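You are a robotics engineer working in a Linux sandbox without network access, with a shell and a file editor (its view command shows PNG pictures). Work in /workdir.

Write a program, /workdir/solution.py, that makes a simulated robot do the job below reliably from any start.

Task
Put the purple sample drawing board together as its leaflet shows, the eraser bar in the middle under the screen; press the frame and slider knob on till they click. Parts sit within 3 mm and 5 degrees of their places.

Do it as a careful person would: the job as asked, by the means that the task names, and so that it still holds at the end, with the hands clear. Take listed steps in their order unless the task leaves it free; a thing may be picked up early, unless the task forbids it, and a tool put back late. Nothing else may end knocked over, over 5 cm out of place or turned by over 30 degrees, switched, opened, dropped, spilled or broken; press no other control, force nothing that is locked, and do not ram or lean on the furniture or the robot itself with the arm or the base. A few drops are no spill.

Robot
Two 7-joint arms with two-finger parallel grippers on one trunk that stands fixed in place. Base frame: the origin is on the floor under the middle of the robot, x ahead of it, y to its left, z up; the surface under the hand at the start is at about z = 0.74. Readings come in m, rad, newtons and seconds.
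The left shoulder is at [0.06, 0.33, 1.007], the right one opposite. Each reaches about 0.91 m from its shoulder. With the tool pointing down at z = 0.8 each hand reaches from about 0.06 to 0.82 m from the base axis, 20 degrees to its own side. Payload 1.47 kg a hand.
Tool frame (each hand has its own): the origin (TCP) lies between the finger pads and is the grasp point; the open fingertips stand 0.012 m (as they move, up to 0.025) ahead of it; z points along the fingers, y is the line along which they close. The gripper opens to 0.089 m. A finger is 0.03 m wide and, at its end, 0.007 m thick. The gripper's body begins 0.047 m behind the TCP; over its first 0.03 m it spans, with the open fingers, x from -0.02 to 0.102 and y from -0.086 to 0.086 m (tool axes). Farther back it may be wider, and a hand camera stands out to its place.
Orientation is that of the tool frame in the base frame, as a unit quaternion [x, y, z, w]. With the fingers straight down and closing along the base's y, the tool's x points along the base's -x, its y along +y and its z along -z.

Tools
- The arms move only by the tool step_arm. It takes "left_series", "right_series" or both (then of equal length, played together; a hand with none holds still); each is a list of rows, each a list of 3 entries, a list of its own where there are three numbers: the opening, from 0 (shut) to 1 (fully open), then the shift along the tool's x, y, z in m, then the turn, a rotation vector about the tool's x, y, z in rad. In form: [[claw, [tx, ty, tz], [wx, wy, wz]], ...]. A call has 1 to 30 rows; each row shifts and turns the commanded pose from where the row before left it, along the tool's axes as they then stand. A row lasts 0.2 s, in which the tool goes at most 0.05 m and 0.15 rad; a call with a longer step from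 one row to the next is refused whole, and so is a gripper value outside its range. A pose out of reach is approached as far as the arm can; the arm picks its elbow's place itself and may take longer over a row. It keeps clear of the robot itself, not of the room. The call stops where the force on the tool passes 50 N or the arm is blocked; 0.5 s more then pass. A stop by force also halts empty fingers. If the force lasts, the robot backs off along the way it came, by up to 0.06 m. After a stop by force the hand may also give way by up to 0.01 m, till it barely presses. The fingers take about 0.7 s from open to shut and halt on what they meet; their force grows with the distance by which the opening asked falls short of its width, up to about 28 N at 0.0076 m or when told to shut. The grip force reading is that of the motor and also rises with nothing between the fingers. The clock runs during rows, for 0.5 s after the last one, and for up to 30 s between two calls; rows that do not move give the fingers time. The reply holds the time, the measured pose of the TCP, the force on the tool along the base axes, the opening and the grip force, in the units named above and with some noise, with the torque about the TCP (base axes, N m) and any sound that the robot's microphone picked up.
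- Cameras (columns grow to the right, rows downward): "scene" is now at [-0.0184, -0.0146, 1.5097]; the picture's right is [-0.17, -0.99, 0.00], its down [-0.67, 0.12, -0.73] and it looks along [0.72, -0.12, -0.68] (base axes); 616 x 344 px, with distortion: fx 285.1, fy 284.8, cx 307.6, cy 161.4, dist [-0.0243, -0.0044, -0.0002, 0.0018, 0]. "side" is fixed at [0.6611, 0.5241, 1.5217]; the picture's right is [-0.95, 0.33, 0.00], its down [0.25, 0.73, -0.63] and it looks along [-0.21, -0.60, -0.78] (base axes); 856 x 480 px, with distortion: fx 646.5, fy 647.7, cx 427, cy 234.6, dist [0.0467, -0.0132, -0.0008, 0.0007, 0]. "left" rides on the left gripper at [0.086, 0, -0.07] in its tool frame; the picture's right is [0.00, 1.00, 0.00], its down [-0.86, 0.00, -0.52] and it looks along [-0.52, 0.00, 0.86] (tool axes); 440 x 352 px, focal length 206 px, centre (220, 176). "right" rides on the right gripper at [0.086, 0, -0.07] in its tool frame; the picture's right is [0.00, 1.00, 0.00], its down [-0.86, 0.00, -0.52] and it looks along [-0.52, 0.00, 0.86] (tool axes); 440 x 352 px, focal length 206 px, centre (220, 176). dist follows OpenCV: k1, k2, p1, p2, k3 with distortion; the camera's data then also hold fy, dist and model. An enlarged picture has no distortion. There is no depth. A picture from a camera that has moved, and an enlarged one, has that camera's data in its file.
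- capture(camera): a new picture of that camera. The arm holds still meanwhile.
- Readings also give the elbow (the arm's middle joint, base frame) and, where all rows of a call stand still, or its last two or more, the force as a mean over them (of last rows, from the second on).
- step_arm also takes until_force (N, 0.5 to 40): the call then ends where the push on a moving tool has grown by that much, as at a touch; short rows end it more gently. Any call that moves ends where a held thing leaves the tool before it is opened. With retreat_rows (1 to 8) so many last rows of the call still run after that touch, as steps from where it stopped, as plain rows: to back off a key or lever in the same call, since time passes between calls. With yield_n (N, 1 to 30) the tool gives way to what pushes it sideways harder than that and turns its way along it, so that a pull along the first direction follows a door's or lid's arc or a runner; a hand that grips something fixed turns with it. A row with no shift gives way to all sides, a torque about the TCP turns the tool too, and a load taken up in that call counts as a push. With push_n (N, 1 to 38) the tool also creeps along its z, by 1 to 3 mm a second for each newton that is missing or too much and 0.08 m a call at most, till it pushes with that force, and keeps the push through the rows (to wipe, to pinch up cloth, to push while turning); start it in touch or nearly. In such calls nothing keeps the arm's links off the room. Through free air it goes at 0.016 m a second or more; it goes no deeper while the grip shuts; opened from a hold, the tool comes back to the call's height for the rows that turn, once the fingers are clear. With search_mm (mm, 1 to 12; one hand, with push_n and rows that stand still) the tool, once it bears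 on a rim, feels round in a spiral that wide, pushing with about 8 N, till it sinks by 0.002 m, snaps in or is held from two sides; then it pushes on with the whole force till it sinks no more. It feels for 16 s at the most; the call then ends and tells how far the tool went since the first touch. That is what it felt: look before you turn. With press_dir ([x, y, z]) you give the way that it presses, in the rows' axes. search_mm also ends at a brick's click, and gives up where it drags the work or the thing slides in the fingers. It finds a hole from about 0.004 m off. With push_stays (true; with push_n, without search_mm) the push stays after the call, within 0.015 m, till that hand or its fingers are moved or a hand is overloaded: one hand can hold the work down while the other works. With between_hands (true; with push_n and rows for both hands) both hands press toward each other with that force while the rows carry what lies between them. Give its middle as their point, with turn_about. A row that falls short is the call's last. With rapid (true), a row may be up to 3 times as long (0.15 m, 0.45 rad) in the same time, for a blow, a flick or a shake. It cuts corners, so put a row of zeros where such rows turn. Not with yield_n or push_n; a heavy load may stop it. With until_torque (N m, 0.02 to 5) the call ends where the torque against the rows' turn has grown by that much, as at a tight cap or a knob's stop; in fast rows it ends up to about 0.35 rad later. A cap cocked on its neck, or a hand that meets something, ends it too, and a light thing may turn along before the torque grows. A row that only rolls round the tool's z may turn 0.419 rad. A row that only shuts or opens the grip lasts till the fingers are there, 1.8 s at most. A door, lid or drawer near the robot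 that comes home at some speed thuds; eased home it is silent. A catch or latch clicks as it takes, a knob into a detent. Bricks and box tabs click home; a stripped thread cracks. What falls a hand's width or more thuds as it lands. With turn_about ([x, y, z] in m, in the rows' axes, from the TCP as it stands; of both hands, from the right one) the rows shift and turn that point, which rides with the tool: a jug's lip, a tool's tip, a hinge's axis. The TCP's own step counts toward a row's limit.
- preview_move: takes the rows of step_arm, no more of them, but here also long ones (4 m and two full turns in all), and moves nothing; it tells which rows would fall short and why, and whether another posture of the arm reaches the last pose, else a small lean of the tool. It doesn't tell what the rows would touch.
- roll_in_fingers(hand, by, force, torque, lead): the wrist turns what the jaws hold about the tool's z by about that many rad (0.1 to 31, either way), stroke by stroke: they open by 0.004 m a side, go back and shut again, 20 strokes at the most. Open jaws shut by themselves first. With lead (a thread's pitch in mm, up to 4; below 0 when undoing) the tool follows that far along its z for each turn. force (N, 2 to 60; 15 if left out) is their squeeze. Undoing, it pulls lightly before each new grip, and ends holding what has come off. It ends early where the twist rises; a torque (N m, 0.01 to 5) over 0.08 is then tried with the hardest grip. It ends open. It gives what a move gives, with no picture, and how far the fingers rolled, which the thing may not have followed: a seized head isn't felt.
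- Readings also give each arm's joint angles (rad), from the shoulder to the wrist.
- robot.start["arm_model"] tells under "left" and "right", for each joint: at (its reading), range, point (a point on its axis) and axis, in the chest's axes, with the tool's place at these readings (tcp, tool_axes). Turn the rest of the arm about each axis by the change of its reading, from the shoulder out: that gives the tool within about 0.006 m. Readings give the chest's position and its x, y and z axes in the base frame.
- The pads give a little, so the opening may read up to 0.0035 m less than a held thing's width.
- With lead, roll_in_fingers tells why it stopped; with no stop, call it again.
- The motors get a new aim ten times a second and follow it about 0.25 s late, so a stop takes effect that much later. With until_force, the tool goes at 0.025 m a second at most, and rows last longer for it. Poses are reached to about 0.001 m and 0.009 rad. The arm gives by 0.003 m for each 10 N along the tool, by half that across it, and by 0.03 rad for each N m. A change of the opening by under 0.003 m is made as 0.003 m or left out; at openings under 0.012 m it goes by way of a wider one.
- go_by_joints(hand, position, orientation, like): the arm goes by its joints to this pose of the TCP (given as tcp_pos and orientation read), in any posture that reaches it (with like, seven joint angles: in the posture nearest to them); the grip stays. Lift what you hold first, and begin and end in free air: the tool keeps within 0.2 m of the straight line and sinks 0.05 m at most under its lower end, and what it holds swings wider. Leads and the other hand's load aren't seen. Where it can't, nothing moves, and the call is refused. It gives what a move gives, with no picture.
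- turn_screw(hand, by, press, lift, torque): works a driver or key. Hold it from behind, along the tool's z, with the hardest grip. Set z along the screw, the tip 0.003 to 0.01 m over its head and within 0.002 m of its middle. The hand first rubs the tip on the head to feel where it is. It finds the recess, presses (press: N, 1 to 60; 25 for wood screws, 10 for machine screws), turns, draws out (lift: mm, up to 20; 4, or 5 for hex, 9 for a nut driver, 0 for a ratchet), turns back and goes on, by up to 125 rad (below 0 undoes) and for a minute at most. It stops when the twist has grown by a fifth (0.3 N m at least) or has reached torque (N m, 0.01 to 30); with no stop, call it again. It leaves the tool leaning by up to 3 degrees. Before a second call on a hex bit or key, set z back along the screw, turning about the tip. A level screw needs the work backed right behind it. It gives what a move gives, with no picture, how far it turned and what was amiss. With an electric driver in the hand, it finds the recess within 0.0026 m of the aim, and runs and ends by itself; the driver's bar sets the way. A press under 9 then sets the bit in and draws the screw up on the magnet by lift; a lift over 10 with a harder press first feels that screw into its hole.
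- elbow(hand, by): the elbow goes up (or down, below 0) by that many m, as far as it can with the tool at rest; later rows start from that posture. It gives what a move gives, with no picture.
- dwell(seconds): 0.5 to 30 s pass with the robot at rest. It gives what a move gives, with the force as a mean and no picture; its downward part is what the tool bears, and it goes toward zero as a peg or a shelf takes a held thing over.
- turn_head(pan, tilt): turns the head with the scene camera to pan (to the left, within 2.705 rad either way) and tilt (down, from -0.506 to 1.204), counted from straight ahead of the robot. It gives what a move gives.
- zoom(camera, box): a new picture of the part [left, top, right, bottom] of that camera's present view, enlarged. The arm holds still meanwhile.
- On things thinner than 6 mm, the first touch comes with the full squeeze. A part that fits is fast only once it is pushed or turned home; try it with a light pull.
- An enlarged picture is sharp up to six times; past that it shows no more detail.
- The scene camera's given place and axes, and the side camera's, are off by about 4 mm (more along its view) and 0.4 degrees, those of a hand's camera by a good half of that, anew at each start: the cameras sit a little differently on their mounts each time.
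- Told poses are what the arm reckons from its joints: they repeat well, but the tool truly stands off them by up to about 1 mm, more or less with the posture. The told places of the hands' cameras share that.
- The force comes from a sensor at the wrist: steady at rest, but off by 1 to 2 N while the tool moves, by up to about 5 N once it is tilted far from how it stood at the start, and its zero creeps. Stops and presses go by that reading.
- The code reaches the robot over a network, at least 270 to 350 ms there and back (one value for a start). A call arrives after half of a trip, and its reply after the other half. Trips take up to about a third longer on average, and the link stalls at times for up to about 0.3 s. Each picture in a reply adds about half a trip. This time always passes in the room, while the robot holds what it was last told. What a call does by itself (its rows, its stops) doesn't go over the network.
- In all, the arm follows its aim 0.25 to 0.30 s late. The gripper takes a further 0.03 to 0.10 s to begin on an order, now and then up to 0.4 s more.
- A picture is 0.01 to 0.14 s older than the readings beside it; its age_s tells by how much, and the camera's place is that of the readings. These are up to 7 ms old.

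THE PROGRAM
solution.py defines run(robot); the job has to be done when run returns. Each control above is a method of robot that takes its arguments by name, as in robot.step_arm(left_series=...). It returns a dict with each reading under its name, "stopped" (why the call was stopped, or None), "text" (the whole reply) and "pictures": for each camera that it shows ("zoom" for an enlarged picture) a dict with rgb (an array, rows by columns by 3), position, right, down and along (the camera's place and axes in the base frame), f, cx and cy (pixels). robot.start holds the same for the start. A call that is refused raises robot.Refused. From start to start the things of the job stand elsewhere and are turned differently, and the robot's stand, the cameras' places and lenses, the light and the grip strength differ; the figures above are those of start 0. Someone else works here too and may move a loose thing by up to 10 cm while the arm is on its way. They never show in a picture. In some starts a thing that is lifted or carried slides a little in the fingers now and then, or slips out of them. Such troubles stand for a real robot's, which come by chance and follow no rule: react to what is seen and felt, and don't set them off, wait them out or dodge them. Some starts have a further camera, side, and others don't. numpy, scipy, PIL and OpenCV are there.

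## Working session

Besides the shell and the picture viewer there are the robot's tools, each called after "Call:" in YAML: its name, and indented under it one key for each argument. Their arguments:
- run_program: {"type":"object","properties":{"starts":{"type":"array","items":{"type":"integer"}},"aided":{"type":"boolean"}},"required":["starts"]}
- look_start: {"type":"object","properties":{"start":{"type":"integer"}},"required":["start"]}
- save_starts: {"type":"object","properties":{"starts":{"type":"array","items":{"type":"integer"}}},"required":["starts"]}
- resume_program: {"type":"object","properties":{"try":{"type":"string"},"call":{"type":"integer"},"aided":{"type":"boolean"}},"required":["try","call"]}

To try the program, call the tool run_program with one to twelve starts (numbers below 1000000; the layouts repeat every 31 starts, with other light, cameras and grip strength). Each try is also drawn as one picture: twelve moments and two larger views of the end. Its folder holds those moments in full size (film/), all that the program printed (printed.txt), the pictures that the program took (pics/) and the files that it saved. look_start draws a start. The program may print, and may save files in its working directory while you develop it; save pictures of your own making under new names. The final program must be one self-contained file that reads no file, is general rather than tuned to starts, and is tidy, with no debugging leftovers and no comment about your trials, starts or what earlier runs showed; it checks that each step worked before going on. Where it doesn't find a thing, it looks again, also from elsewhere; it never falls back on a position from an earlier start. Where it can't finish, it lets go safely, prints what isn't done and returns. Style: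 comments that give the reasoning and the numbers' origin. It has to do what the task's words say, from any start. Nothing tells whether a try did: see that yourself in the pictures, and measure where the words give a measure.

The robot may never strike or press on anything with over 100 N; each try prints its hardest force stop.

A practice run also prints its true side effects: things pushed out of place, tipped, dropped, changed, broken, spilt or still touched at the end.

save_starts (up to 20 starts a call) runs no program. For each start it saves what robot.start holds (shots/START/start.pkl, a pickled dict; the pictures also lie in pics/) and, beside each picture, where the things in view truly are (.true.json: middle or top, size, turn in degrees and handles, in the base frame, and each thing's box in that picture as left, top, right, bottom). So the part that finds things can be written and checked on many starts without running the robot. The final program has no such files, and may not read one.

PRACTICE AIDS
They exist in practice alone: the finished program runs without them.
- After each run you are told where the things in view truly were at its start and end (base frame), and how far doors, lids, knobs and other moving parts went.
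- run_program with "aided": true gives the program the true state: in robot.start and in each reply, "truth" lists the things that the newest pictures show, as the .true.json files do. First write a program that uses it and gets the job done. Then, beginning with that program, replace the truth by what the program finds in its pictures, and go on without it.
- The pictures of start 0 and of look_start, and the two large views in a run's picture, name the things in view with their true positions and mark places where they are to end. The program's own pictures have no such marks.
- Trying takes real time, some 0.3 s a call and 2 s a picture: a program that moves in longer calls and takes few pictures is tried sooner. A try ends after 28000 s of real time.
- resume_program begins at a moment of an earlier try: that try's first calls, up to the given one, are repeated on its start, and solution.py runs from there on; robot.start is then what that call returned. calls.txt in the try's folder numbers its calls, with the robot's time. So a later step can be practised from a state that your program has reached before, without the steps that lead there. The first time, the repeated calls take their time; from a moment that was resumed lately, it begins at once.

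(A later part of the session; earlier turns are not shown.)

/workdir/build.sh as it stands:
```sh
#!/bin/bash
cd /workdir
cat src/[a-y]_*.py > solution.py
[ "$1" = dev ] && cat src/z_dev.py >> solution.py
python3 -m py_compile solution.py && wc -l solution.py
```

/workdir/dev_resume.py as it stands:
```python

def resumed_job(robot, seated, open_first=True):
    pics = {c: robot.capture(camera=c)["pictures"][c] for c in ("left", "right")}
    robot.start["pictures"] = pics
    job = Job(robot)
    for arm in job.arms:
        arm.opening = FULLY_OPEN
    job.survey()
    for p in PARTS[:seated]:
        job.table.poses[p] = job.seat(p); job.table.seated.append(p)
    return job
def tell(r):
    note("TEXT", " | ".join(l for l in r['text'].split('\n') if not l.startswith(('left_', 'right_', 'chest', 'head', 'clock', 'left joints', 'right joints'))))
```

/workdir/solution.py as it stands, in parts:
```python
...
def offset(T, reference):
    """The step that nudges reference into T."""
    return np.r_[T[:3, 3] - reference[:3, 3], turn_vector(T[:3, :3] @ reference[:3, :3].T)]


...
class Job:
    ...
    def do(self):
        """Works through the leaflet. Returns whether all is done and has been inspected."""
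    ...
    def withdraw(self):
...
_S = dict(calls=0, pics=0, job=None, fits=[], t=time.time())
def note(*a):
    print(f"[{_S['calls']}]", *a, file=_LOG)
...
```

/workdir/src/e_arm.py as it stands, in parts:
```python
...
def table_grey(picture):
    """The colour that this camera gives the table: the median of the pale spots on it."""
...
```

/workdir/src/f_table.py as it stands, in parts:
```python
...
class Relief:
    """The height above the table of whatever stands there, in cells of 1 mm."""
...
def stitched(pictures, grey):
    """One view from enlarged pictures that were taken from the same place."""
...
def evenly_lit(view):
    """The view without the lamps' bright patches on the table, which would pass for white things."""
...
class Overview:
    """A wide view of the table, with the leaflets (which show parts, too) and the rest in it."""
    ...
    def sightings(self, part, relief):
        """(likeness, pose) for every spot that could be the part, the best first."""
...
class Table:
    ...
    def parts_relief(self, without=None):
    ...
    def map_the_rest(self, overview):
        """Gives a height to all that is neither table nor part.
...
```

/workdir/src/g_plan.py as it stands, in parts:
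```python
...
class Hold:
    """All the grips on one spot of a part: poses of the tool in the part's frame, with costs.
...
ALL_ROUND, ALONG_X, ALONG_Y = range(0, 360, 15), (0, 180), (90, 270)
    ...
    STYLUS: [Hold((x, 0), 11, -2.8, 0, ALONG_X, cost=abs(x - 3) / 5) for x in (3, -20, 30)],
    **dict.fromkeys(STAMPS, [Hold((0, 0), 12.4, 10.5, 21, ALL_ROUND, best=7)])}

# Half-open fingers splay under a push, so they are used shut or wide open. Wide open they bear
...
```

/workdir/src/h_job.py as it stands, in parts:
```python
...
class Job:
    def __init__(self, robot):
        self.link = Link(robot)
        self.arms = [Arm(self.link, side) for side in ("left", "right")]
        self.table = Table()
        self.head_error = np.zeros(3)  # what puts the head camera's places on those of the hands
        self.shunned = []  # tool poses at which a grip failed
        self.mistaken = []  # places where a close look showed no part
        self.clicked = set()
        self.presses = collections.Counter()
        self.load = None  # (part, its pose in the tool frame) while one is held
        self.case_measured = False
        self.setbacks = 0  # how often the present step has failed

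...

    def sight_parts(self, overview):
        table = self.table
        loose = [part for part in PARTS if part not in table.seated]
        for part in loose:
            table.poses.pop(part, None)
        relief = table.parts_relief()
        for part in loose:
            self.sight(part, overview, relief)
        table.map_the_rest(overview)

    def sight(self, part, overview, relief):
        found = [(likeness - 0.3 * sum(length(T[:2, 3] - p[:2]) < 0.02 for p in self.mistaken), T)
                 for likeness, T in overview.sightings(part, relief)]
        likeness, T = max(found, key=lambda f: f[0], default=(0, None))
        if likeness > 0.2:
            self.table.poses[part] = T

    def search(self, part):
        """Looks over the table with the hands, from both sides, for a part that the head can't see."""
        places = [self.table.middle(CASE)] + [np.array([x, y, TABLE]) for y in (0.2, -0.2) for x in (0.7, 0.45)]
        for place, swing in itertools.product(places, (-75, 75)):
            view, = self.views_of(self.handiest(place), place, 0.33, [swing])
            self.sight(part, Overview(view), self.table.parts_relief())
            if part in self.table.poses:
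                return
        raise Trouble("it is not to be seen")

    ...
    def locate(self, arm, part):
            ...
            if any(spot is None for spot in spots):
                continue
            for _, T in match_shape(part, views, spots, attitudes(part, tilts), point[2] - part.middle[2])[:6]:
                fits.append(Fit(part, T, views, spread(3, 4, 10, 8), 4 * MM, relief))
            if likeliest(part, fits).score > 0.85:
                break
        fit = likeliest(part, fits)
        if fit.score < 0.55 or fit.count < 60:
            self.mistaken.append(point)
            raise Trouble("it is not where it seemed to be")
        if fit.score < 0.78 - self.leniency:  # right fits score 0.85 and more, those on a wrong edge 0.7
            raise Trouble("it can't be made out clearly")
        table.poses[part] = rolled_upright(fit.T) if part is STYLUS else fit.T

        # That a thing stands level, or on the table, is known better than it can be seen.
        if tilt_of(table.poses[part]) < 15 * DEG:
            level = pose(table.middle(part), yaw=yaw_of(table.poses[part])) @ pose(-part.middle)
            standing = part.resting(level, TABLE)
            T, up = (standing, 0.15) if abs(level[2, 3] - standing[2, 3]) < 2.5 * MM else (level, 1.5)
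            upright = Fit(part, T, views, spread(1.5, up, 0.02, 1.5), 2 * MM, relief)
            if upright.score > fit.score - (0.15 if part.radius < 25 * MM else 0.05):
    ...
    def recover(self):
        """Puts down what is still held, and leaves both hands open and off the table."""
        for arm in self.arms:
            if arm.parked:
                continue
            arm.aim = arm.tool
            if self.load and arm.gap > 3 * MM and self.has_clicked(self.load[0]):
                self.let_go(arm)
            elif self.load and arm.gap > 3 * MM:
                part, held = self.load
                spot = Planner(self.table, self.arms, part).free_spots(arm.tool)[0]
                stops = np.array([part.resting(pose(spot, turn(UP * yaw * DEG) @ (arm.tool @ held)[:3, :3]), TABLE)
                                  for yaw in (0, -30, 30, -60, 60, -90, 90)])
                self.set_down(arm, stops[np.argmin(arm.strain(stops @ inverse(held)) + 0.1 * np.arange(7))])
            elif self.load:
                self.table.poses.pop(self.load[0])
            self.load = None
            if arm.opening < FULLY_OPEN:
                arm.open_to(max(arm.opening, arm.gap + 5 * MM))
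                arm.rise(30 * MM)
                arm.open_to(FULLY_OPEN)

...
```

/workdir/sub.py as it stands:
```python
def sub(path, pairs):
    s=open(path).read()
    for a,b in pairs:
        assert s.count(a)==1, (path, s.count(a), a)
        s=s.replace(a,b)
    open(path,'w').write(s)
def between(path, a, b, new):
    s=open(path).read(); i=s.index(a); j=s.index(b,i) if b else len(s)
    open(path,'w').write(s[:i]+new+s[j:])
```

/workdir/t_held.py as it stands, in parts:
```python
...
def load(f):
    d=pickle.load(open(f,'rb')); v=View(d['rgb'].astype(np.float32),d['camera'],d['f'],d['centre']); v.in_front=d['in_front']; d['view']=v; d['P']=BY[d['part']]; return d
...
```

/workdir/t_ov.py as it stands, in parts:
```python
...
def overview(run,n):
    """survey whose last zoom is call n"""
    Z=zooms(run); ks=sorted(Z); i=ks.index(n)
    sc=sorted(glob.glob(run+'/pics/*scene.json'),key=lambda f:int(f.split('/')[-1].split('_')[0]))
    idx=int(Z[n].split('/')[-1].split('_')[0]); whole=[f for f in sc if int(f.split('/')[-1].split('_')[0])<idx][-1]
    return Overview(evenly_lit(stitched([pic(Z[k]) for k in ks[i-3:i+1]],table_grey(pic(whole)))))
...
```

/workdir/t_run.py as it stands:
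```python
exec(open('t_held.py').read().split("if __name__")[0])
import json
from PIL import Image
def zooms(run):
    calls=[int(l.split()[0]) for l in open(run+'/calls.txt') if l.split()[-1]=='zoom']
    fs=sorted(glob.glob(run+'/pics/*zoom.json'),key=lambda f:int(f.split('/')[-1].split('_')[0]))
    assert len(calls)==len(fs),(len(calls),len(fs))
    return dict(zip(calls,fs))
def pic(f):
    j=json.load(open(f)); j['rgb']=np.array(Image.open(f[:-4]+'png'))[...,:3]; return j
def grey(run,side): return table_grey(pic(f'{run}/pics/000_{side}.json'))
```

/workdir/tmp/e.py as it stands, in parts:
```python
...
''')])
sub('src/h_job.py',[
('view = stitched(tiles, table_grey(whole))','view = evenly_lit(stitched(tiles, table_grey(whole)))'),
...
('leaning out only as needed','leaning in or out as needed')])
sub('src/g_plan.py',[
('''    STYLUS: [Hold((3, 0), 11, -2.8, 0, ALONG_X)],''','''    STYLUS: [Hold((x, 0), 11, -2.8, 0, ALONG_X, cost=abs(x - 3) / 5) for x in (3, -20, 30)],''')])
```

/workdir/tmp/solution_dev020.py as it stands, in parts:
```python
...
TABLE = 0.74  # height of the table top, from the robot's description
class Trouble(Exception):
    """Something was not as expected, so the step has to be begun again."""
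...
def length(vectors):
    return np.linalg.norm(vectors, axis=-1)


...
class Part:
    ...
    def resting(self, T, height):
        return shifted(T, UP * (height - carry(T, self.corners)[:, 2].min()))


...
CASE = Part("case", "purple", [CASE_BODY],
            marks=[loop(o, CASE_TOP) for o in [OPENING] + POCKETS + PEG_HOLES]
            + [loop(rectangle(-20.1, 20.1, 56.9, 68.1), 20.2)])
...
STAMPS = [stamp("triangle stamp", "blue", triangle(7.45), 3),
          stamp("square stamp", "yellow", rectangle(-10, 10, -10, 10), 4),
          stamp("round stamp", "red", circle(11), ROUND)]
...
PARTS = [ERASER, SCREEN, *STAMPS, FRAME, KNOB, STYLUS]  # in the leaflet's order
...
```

Call:
resume_program:
  try: "028_start117"
  call: 97

```text
start 117: the program ran to its end; ended at 414 s after 135 calls; force stops 0; side effects: none; picture: runs/029_start117/film.png
truly, at the start (base frame, m): drawing board case middle [0.52, 0.013, 0.75], turned 179.0 degrees; eraser bar middle [0.484, 0.286, 0.752], turned -41.0 degrees; screen panel middle [0.723, 0.281, 0.76], turned -88.0 degrees; round shape stamp middle [0.675, 0.129, 0.751], turned -103.0 degrees; square shape stamp middle [0.612, 0.15, 0.751], turned 70.0 degrees; triangle shape stamp middle [0.731, -0.072, 0.751], turned -155.0 degrees; drawing stylus middle [0.562, 0.277, 0.761], turned -88.0 degrees; screen frame middle [0.548, -0.174, 0.748], turned -156.0 degrees; slider knob middle [0.688, 0.022, 0.747], turned -10.0 degrees; capital a sign letter middle [0.575, 0.445, 0.765], turned 170.0 degrees; parts rest middle [0.653, 0.279, 0.75], turned -88.0 degrees; capital h sign letter middle [0.66, 0.42, 0.765], turned -82.0 degrees; capital h sign letter middle [0.56, 0.53, 0.765],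 turned -78.0 degrees; capital b sign letter middle [0.645, 0.495, 0.765], turned -110.0 degrees; ring case middle [0.44, -0.445, 0.753], turned -80.0 degrees; capital p sign letter middle [0.73, 0.485, 0.765], turned -165.0 degrees
truly, at the end (base frame, m): drawing board case middle [0.52, 0.013, 0.75], turned 179.0 degrees; eraser bar middle [0.52, 0.026, 0.757], turned 179.0 degrees; screen panel middle [0.52, 0.005, 0.756], turned -1.0 degrees; round shape stamp middle [0.677, 0.156, 0.751], turned -50.0 degrees; square shape stamp middle [0.445, 0.179, 0.75], turned 172.0 degrees; triangle shape stamp middle [0.544, -0.333, 0.751], turned -85.0 degrees; drawing stylus middle [0.562, 0.277, 0.761], turned -88.0 degrees; screen frame middle [0.548, -0.174, 0.748], turned -156.0 degrees; slider knob middle [0.646, -0.056, 0.747], turned 13.0 degrees; pink birthday box left front ear middle [0.318, -0.553, 0.741], turned to -0.0 degrees (shut 90.0, open 0.0); pink birthday box left side middle [0.41, -0.553, 0.741], turned to -0.0 degrees (shut 90.0, open 0.0); pink birthday box front wall middle [0.318, -0.66, 0.741], turned to -0.0 degrees (shut 90.0, open 0.0); pink birthday box wall top middle [0.289, -0.66, 0.741], turned to -0.0 degrees (shut 90.0, open 0.0); pink birthday box inner wall middle [0.261, -0.66, 0.741], turned to -0.0 degrees (shut 90.0, open 0.0); pink birthday box middle [0.41, -0.66, 0.741], turned -90.0 degrees; ring case middle [0.44, -0.445, 0.753], turned -80.0 degrees
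truly, parts that move: pink birthday box left front ear turns from 90 (shut) to 0 (open) degrees: -0 at the start, -0 to -0 on the way, -0 at the end; pink birthday box left side turns from 90 (shut) to 0 (open) degrees: -0 at the start, -0 to -0 on the way, -0 at the end; pink birthday box front wall turns from 90 (shut) to 0 (open) degrees: -0 at the start, -0 to -0 on the way, -0 at the end; pink birthday box wall top turns from 90 (shut) to 0 (open) degrees: -0 at the start, -0 to -0 on the way, -0 at the end; pink birthday box inner wall turns from 90 (shut) to 0 (open) degrees: -0 at the start, -0 to -0 on the way, -0 at the end; pink birthday box left back ear turns from 90 (shut) to 0 (open) degrees: 0 at the start, 0 to 0 on the way, 0 at the end; pink birthday box left lid wing turns from 90 (shut) to 0 (open) degrees: 0 at the start, 0 to 0 on the way, 0 at the end
```

```bash
cd /workdir && grep -n "toppling\|sighted\|TROUBLE" runs/029_start117/log.txt | cut -c1-300; ls runs/029_start117/ov | grep survey; tail -2 runs/029_start117/calls.txt
```

```text
2:[9]   sighted {'cas': (512, 10, 9, 0), 'scr': (517, 2, 8, 0), 'tri': (715, -70, 10, 0), 'squ': (601, 147, 10, 0), 'rou': (665, 126, 10, 0), 'fra': (540, -176, 7, 0), 'kno': (678, 19, 7, 0), 'sty': (552, 274, 21, 0)}
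5:[20]   sighted {'cas': (520, 13, 10, 0), 'scr': (525, 5, 8, 0), 'tri': (723, -68, 10, 0), 'squ': (609, 149, 10, 0), 'rou': (673, 128, 10, 0), 'fra': (548, -173, 7, 0), 'kno': (687, 22, 7, 0), 'sty': (561, 276, 21, 0)}
14:[57] toppling at tilt 71.37942594211555
21:[85] toppling at tilt 71.15388599111856
27:[103] toppling at tilt 70.86105735430957
33:[122] toppling at tilt 70.87484689221324
35:[133]   sighted {'cas': (519, 12, 9, 0), 'scr': (519, 4, 15, 0), 'era': (519, 25, 17, 0), 'tri': (537, -329, 10, 0), 'squ': (445, 181, 14, 13), 'rou': (675, 154, 10, 0), 'fra': (548, -173, 7, 0), 'kno': (647, -55, 7, 0), 'sty': (561, 276, 21, 0)}
009_survey.jpg
020_survey.jpg
133_survey.jpg
231 412.8 s zoom
232 413.3 s zoom
```

```bash
cd /workdir && python3 -c "
import cv2
im=cv2.imread('runs/029_start117/ov/133_survey.jpg'); print(im.shape); cv2.imwrite('tmp/m.png',im)"
```

```text
(569, 1211, 3)
```

View /workdir/tmp/m.png

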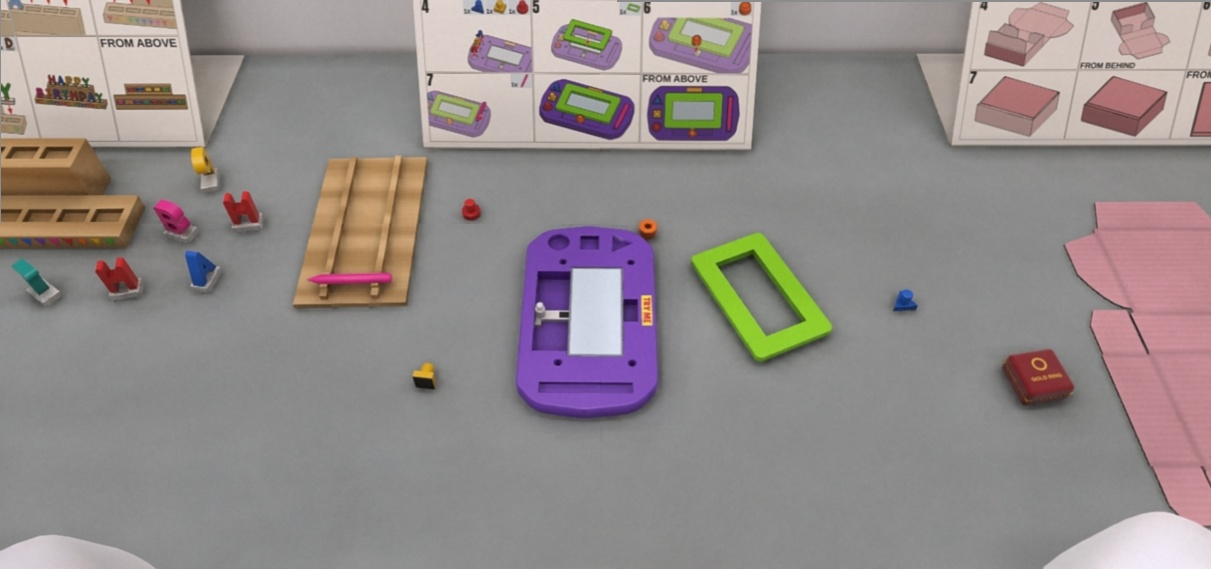

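```bash
cd /workdir && cat > exp.py <<'EOF'


def run(robot):
    try:
        job = resumed_job(robot, 2)
        print(job.do()); job.withdraw()
    except Exception: note(traceback.format_exc()); raise
    finally: note('mounts', [None if a.mount is None else offset(a.mount, np.eye(4)) * 1e3 for a in _S['job'].arms])
EOF
./build.sh dev; cat dev_resume.py exp.py >> solution.py
```

```text
1827 solution.py
```

Call:
resume_program:
  try: "029_start117"
  call: 232

```text
start 117: the program ran to its end; ended at 1148 s after 459 calls; force stops 0; side effects: none; picture: runs/030_start117/film.png
truly, at the start (base frame, m): drawing board case middle [0.52, 0.013, 0.75], turned 179.0 degrees; eraser bar middle [0.484, 0.286, 0.752], turned -41.0 degrees; screen panel middle [0.723, 0.281, 0.76], turned -88.0 degrees; round shape stamp middle [0.675, 0.129, 0.751], turned -103.0 degrees; square shape stamp middle [0.612, 0.15, 0.751], turned 70.0 degrees; triangle shape stamp middle [0.731, -0.072, 0.751], turned -155.0 degrees; drawing stylus middle [0.562, 0.277, 0.761], turned -88.0 degrees; screen frame middle [0.548, -0.174, 0.748], turned -156.0 degrees; slider knob middle [0.688, 0.022, 0.747], turned -10.0 degrees; capital a sign letter middle [0.575, 0.445, 0.765], turned 170.0 degrees; parts rest middle [0.653, 0.279, 0.75], turned -88.0 degrees; capital h sign letter middle [0.66, 0.42, 0.765], turned -82.0 degrees; capital h sign letter middle [0.56, 0.53, 0.765], turned -78.0 degrees; capital b sign letter middle [0.645, 0.495, 0.765], turned -110.0 degrees; ring case middle [0.44, -0.445, 0.753], turned -80.0 degrees; capital p sign letter middle [0.73, 0.485, 0.765], turned -165.0 degrees
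truly, at the end (base frame, m): drawing board case middle [0.522, 0.013, 0.75], turned 179.0 degrees; eraser bar middle [0.521, 0.025, 0.757], turned 180.0 degrees; screen panel middle [0.521, 0.005, 0.756], turned -1.0 degrees; round shape stamp middle [0.618, 0.048, 0.764], turned -169.0 degrees; square shape stamp middle [0.617, 0.013, 0.764], turned -91.0 degrees; triangle shape stamp middle [0.62, -0.019, 0.764], turned -61.0 degrees; drawing stylus middle [0.426, 0.015, 0.76], turned -91.0 degrees; screen frame middle [0.522, 0.005, 0.761], turned 179.0 degrees; slider knob middle [0.521, 0.064, 0.769], turned 161.0 degrees; pink birthday box left front ear middle [0.318, -0.553, 0.741], turned to -0.0 degrees (shut 90.0, open 0.0); pink birthday box left side middle [0.41, -0.553, 0.741], turned to -0.0 degrees (shut 90.0, open 0.0); pink birthday box front wall middle [0.318, -0.66, 0.741], turned to -0.0 degrees (shut 90.0, open 0.0); pink birthday box wall top middle [0.289, -0.66, 0.741], turned to -0.0 degrees (shut 90.0, open 0.0); pink birthday box inner wall middle [0.261, -0.66, 0.741], turned to -0.0 degrees (shut 90.0, open 0.0); pink birthday box middle [0.41, -0.66, 0.741], turned -90.0 degrees; ring case middle [0.44, -0.445, 0.753], turned -80.0 degrees
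truly, parts that move: pink birthday box left front ear turns from 90 (shut) to 0 (open) degrees: -0 at the start, -0 to -0 on the way, -0 at the end; pink birthday box left side turns from 90 (shut) to 0 (open) degrees: -0 at the start, -0 to -0 on the way, -0 at the end; pink birthday box front wall turns from 90 (shut) to 0 (open) degrees: -0 at the start, -0 to -0 on the way, -0 at the end; pink birthday box wall top turns from 90 (shut) to 0 (open) degrees: -0 at the start, -0 to -0 on the way, -0 at the end; pink birthday box inner wall turns from 90 (shut) to 0 (open) degrees: -0 at the start, -0 to -0 on the way, -0 at the end; pink birthday box left back ear turns from 90 (shut) to 0 (open) degrees: 0 at the start, 0 to 0 on the way, 0 at the end; pink birthday box left lid wing turns from 90 (shut) to 0 (open) degrees: 0 at the start, 0 to 0 on the way, 0 at the end
True
```

```bash
cd /workdir && awk '/install square/,/install round/' runs/030_start117/log.txt | grep -v "settle\|until_force" | cut -c1-250; awk '/install knob/,/install stylus/' runs/030_start117/log.txt | grep -v "settle\|until_force\|fit.*eraser\|fit.*case" | cut -c1-250; grep sighted runs/030_start117/log.txt | cut -c1-250
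```

```text
[77] install square stamp t=540
[77] locate left square stamp t=540
[86]     fit 82 square stamp [0.26 0.24 0.44 0.35 0.39 0.47 0.37 0.3  0.88 0.47 0.89 0.44 0.51 0.89] 265 d [-14.03  -2.74   6.19  -4.15  99.66  -0.08] z 9.6 tilt 89.3
[86] aside 256.39 above 6.76
[86]   plan left hold 0 pitch 79 roll 0 cost 2.9 staged True tilt after 23
[86] grasp square stamp  t=557
[90]     fit 89 square stamp [0.77] 250 d [-0.22  0.06  0.06  0.03  0.05  0.03] z 9.7 tilt 89.4
[96] set_down left  t=574
[104] locate left square stamp t=587
[110]     fit 107 square stamp [0.6  0.62 0.99 0.69 0.73 0.99 0.99 0.69 0.98] 342 d [ -0.99   0.75  -4.21  10.97 -23.76  88.28] z -0.6 tilt 1.1
[110] aside 179.16 above -12.93
[110]   plan left hold 0 pitch 0 roll 0 cost 0.0 staged False tilt after 0
[110] grasp square stamp  t=597
[116]     fit 113 square stamp [0.92] 249 d [ 0.3  -0.66 -0.02 -0.   -0.02 -0.03] z -0.1 tilt 0.0
[123] insert square stamp  t=617
[127] load 0.9183673469387755 0.9183673469387755
[127]     fit 127 square stamp [0.92] 49 d [ 0.13  0.62  0.11 -0.06  0.03 -0.19] z 29.7 tilt 0.4
[127]     fit 127 case [0.84 0.85 0.84] 229 d [ 0.27 -0.27  0.32 -0.   -0.01  0.14] z 0.2 tilt 0.0
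[127] align: 1.53 7.54
[131] load 1.0 1.0
[131]     fit 131 square stamp [1.] 50 d [ 0.08  0.07  0.    0.02  0.02 -0.01] z 22.3 tilt 0.4
[131]     fit 131 case [0.81 0.94] 176 d [-0.12 -0.31 -0.01 -0.   -0.    0.3 ] z 0.2 tilt 0.0
[131] align: 0.34 0.14
[133] down: missing -0.0
[137] locate left square stamp t=637
[143]     fit 140 case [0.84 0.84 0.83] 693 d [ 0.17  0.53  0.02 -0.   -0.   -0.27] z 0.2 tilt 0.0
[143]     fit 140 square stamp [0.97 0.97 0.97 0.96 0.96 0.92 0.95 0.96 0.97 0.95] 204 d [ 0.19  0.09 -0.52 -2.21  1.07 -0.06] z 12.7 tilt 2.4
[143] aside 0.35 above -0.54
[143] install round stamp t=645
[251] install knob t=811
[251] locate right knob t=811
[257]     fit 254 knob [0.43 0.44 0.43 0.44 0.43 0.44 0.44 0.44 0.98 0.31 0.33 0.4  0.43 0.36] 178 d [  -2.3     0.22   15.2  -179.78   -1.32   -0.51] z 15.2 tilt 179.6
[257] locate right eraser bar t=821
[263] aside 173.29 above -6.37
[263]   plan right hold 0 pitch 10 roll -0 cost 14.3 staged True tilt after 114
[263] grasp knob  t=831
[268]     fit 267 knob [0.99] 155 d [ 0.31 -0.34 -0.01 -0.    0.02  0.24] z 15.2 tilt 179.6
[272] set_down right  t=848
[275] contorted [0.236, 0.939, 0.836, 2.48, 0.253, -1.084, -0.742]
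[285] locate right knob t=874
[291]     fit 288 knob [0.04 0.64 0.17 0.17 0.21 0.21 0.19 0.23 0.85 0.62 0.76 0.45 0.21 0.62] 313 d [ -1.83  -8.31  -6.04  92.21 148.78 -36.59] z 10.1 tilt 89.7
[291] locate right eraser bar t=884
[297] aside 169.45 above -11.55
[297]   plan right hold 0 pitch 80 roll -0 cost 3.0 staged True tilt after 24
[297] grasp knob  t=894
[303]     fit 302 knob [0.99] 327 d [ 0.13 -0.3  -0.16 -0.19  0.1   0.24] z 9.9 tilt 89.9
[308] set_down right  t=912
[316] locate right knob t=926
[322]     fit 319 knob [0.24 0.3  1.   1.   1.   1.   1.   1.   1.  ] 396 d [ -0.1   -0.25  -4.14  18.3  -15.21 -10.46] z -0.5 tilt 0.1
[322] locate right eraser bar t=936
[329] aside 155.81 above -21.58
[329]   plan right hold 0 pitch -16 roll 0 cost 1.1 staged False tilt after 0
[329] grasp knob  t=946
[334]     fit 333 knob [0.88] 325 d [-0.29  0.31 -0.02  0.05  0.05 -0.15] z -0.1 tilt 0.1
[339] insert knob  t=968
[343] load 0.6781609195402298 0.6781609195402298
[343]     fit 343 knob [0.68 0.58 0.65 0.68 0.63 0.24 0.16 0.24 0.71 0.72 0.7  0.73 0.74 0.65 0.3  0.16 0.22 0.65 0.66 0.62 0.51 0.52 0.52 0.76 0.72 0.73 0.28 0.29 0.63 0.74 0.83 0.8  0.15 0.16 0.16] 86 d [ 0.08  1.62  0.67  3.57  0.13 -0.25] z 39.8 
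[343] align: 1.02 8.27
[347] load 0.7954545454545454 0.7954545454545454
[347]     fit 347 knob [0.8  0.63 0.65 0.78 0.77 0.15 0.1  0.27 0.82 0.81 0.8  0.82 0.76 0.74 0.2  0.13 0.28 0.68 0.72 0.71 0.54 0.56 0.57 0.75 0.75 0.75 0.21 0.18 0.18 0.8  0.84 0.86 0.15 0.17 0.26] 87 d [ 0.03  1.34  0.62  3.3  -0.23 10.46] z 31.5 
[347] align: 0.78 0.05
[354] down: missing 1.1
[358] locate right knob t=994
[364]     fit 361 knob [0.93 0.94 0.94 0.94 0.96 0.95 0.95 0.95 0.95 0.95] 220 d [ 0.04  0.15  1.79 -0.2   0.66 30.02] z 23.2 tilt 0.7
[364] aside 0.02 above 1.60
[364] press_home knob t=1002
[364]   plan right hold 0 pitch 0 roll 0 cost 0.0 staged False tilt after 0
[373]     r {} F [-0.1, -0.6, 16.0] gap 0.0 z 0.8003 heard: snap
[376] locate right knob t=1021
[382]     fit 379 knob [0.97 0.97 0.97 0.97 0.95 0.97 0.95 0.97 0.97 0.98] 216 d [-0.99 -0.35 -1.29 -0.    0.   -0.16] z 21.9 tilt 0.0
[382] aside 0.50 above 0.27
[382] install stylus t=1029
[8]   sighted {'cas': (512, 10, 9, 0), 'scr': (522, 4, 8, 177), 'tri': (529, -331, 10, 0), 'squ': (750, 499, 10, 0), 'rou': (667, 152, 10, 0), 'fra': (540, -176, 7, 0), 'kno': (639, -58, 7, 0), 'sty': (552, 274, 21, 0)}
[18]   sighted {'cas': (520, 13, 10, 0), 'scr': (530, 6, 8, 177), 'tri': (537, -329, 10, 0), 'squ': (758, 501, 10, 0), 'rou': (675, 155, 10, 0), 'fra': (548, -173, 7, 0), 'kno': (647, -55, 7, 0), 'sty': (561, 276, 21, 0)}
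[25]   sighted {'cas': (520, 13, 10, 0), 'scr': (520, 5, 15, 0), 'era': (520, 26, 17, 0), 'tri': (537, -329, 10, 0), 'squ': (445, 181, 14, 13), 'rou': (675, 155, 10, 0), 'fra': (548, -173, 7, 0), 'kno': (647, -55, 7, 0), 'sty': (561, 276, 21, 0)}
```

```bash
cd /workdir && python3 - <<'EOF'
exec(open('t_ov.py').read())
import glob
for run in ['runs/029_start117']+sorted(glob.glob('runs/028_*')):
    Z=zooms(run) if '029' not in run else None
    if Z is None:
        fs=sorted(glob.glob(run+'/pics/*zoom.json'))[-4:]; whole=sorted(glob.glob(run+'/pics/*scene.json'))[-1]
        ov=Overview(evenly_lit(stitched([pic(f) for f in fs],table_grey(pic(whole)))))
    else: ov=overview(run,sorted(Z)[3])
    t=Table(); t.poses[CASE]=ov.sightings(CASE,Relief())[0][1]; rel=t.parts_relief()
    print(run[5:],{p.name[:3]:[(round(float(l),2),*(int(x) for x in T[:2,3]*1e3)) if i else round(float(l),2) for i,(l,T) in enumerate(ov.sightings(p,rel)[:2])] for p in PARTS})
EOF
```

```text
029_start117 {'era': [], 'scr': [0.84, (0.78, 517, 2)], 'tri': [0.93], 'squ': [0.59, (0.56, 747, 498)], 'rou': [0.96], 'fra': [0.94], 'kno': [0.86], 'sty': [0.85]}
028_start112 {'era': [0.84, (0.77, 583, 182)], 'scr': [0.82, (0.76, 772, 298)], 'tri': [0.92], 'squ': [0.96, (0.56, 819, 520)], 'rou': [0.97], 'fra': [0.96], 'kno': [0.84], 'sty': [0.79]}
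028_start113 {'era': [0.73, (0.68, 702, 325)], 'scr': [0.83, (0.55, 583, -112)], 'tri': [0.89], 'squ': [0.95, (0.59, 810, 501)], 'rou': [0.94], 'fra': [0.93], 'kno': [0.88], 'sty': [0.76]}
028_start114 {'era': [0.73, (0.7, 624, 342)], 'scr': [0.76, (0.55, 470, -127)], 'tri': [0.92], 'squ': [0.92, (0.54, 759, 554)], 'rou': [0.98], 'fra': [0.87], 'kno': [0.83], 'sty': [0.76]}
028_start115 {'era': [0.81, (0.74, 493, 363)], 'scr': [0.76, (0.6, 579, -64)], 'tri': [0.88], 'squ': [0.94, (0.62, 807, 509)], 'rou': [0.96], 'fra': [0.89], 'kno': [0.9], 'sty': [0.77]}
028_start116 {'era': [0.8, (0.72, 487, 136)], 'scr': [0.77, (0.52, 483, -218)], 'tri': [0.92], 'squ': [0.93, (0.53, 773, 469)], 'rou': [0.98], 'fra': [0.96], 'kno': [0.83], 'sty': [0.82]}
028_start117 {'era': [0.85, (0.83, 475, 283)], 'scr': [0.82, (0.53, 431, 266)], 'tri': [0.92], 'squ': [0.97, (0.54, 749, 499)], 'rou': [0.98], 'fra': [0.94], 'kno': [0.86], 'sty': [0.83]}
028_start118 {'era': [0.8, (0.76, 512, 187)], 'scr': [0.77, (0.74, 762, 189)], 'tri': [0.9], 'squ': [0.94, (0.54, 814, 408)], 'rou': [0.94, (0.6, 952, 830)], 'fra': [0.92], 'kno': [0.91], 'sty': [0.72]}
028_start119 {'era': [0.71, (0.66, 682, 183)], 'scr': [0.78, (0.61, 619, 165)], 'tri': [0.92, (0.52, 640, 303)], 'squ': [0.93, (0.51, 819, 353)], 'rou': [0.99], 'fra': [0.9], 'kno': [0.88], 'sty': [0.74]}
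028_start120 {'era': [0.84, (0.8, 654, 340)], 'scr': [0.8, (0.5, 241, 456)], 'tri': [0.94], 'squ': [0.93, (0.57, 807, 546)], 'rou': [0.98], 'fra': [0.94], 'kno': [0.9], 'sty': [0.85]}
028_start121 {'era': [0.77, (0.75, 676, 283)], 'scr': [0.82], 'tri': [0.94], 'squ': [0.96, (0.59, 815, 510)], 'rou': [0.99], 'fra': [0.94], 'kno': [0.88], 'sty': [0.78]}
028_start122 {'era': [0.87, (0.55, 579, 95)], 'scr': [0.84, (0.69, 622, 157)], 'tri': [0.92], 'squ': [0.94], 'rou': [0.98], 'fra': [0.92], 'kno': [0.94], 'sty': [0.9]}
028_start123 {'era': [0.81, (0.78, 604, 206)], 'scr': [0.74, (0.51, 889, -609)], 'tri': [0.95], 'squ': [0.93], 'rou': [0.96], 'fra': [0.84], 'kno': [0.82], 'sty': [0.8]}
```

```bash
cd /workdir && python3 - <<'EOF'
from sub import *
between('src/h_job.py','    def sight_parts(self, overview):','    def search(self, part):','''    def sight_parts(self, overview):
        table = self.table
        before = {part: table.poses.pop(part, None) for part in PARTS if part not in table.seated}
        relief = table.parts_relief()
        for part, T in before.items():
            self.sight(part, overview, relief, T)
        table.map_the_rest(overview)

    def sight(self, part, overview, relief, before=None):
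        """Takes the likeliest spot. A part that was moved or has fallen lies within about 12 cm of before."""
        found = []
        for likeness, T in overview.sightings(part, relief):
            if before is not None:
                likeness -= np.clip(length(T[:2, 3] - before[:2, 3]) - 0.12, 0, 0.15)
            likeness -= sum(doubt for point, doubt in self.doubts[part] if length(T[:2, 3] - point[:2]) < 0.03)
            found.append((likeness, T))
        likeness, T = max(found, key=lambda f: f[0], default=(0, None))
        if likeness > 0.2:
            self.table.poses[part] = T

''')
sub('src/h_job.py',[
("""        self.mistaken = []  # places where a close look showed no part
""","""        self.doubts = collections.defaultdict(list)  # by part: (point, weight) where a close look failed
"""),
("""            self.mistaken.append(point)
""","""            self.doubts[part].append((point, 0.3))
"""),
("""            raise Trouble("it can't be made out clearly")
""","""            self.doubts[part].append((point, 0.1))
            raise Trouble("it can't be made out clearly")
"""),
("""            elif self.load:
                self.table.poses.pop(self.load[0])
""","""            elif self.load:  # it has fallen, so the survey should expect it about here
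                self.table.poses[self.load[0]] = self.load[0].resting(arm.tool @ self.load[1], TABLE)
"""),
])
sub('src/g_plan.py',[
("""    **dict.fromkeys(STAMPS, [Hold((0, 0), 12.4, 10.5, 21, ALL_ROUND, best=7)])}
""","""    **dict.fromkeys(STAMPS, [Hold((0, 0), 12.4, 10.5, 21, ALL_ROUND, best=7),
                             Hold((0, 0), 12.4, 15.5, 21, ALL_ROUND, best=7, cost=4)])}
"""),
])
EOF
./build.sh dev
```

```text
1832 solution.py
```

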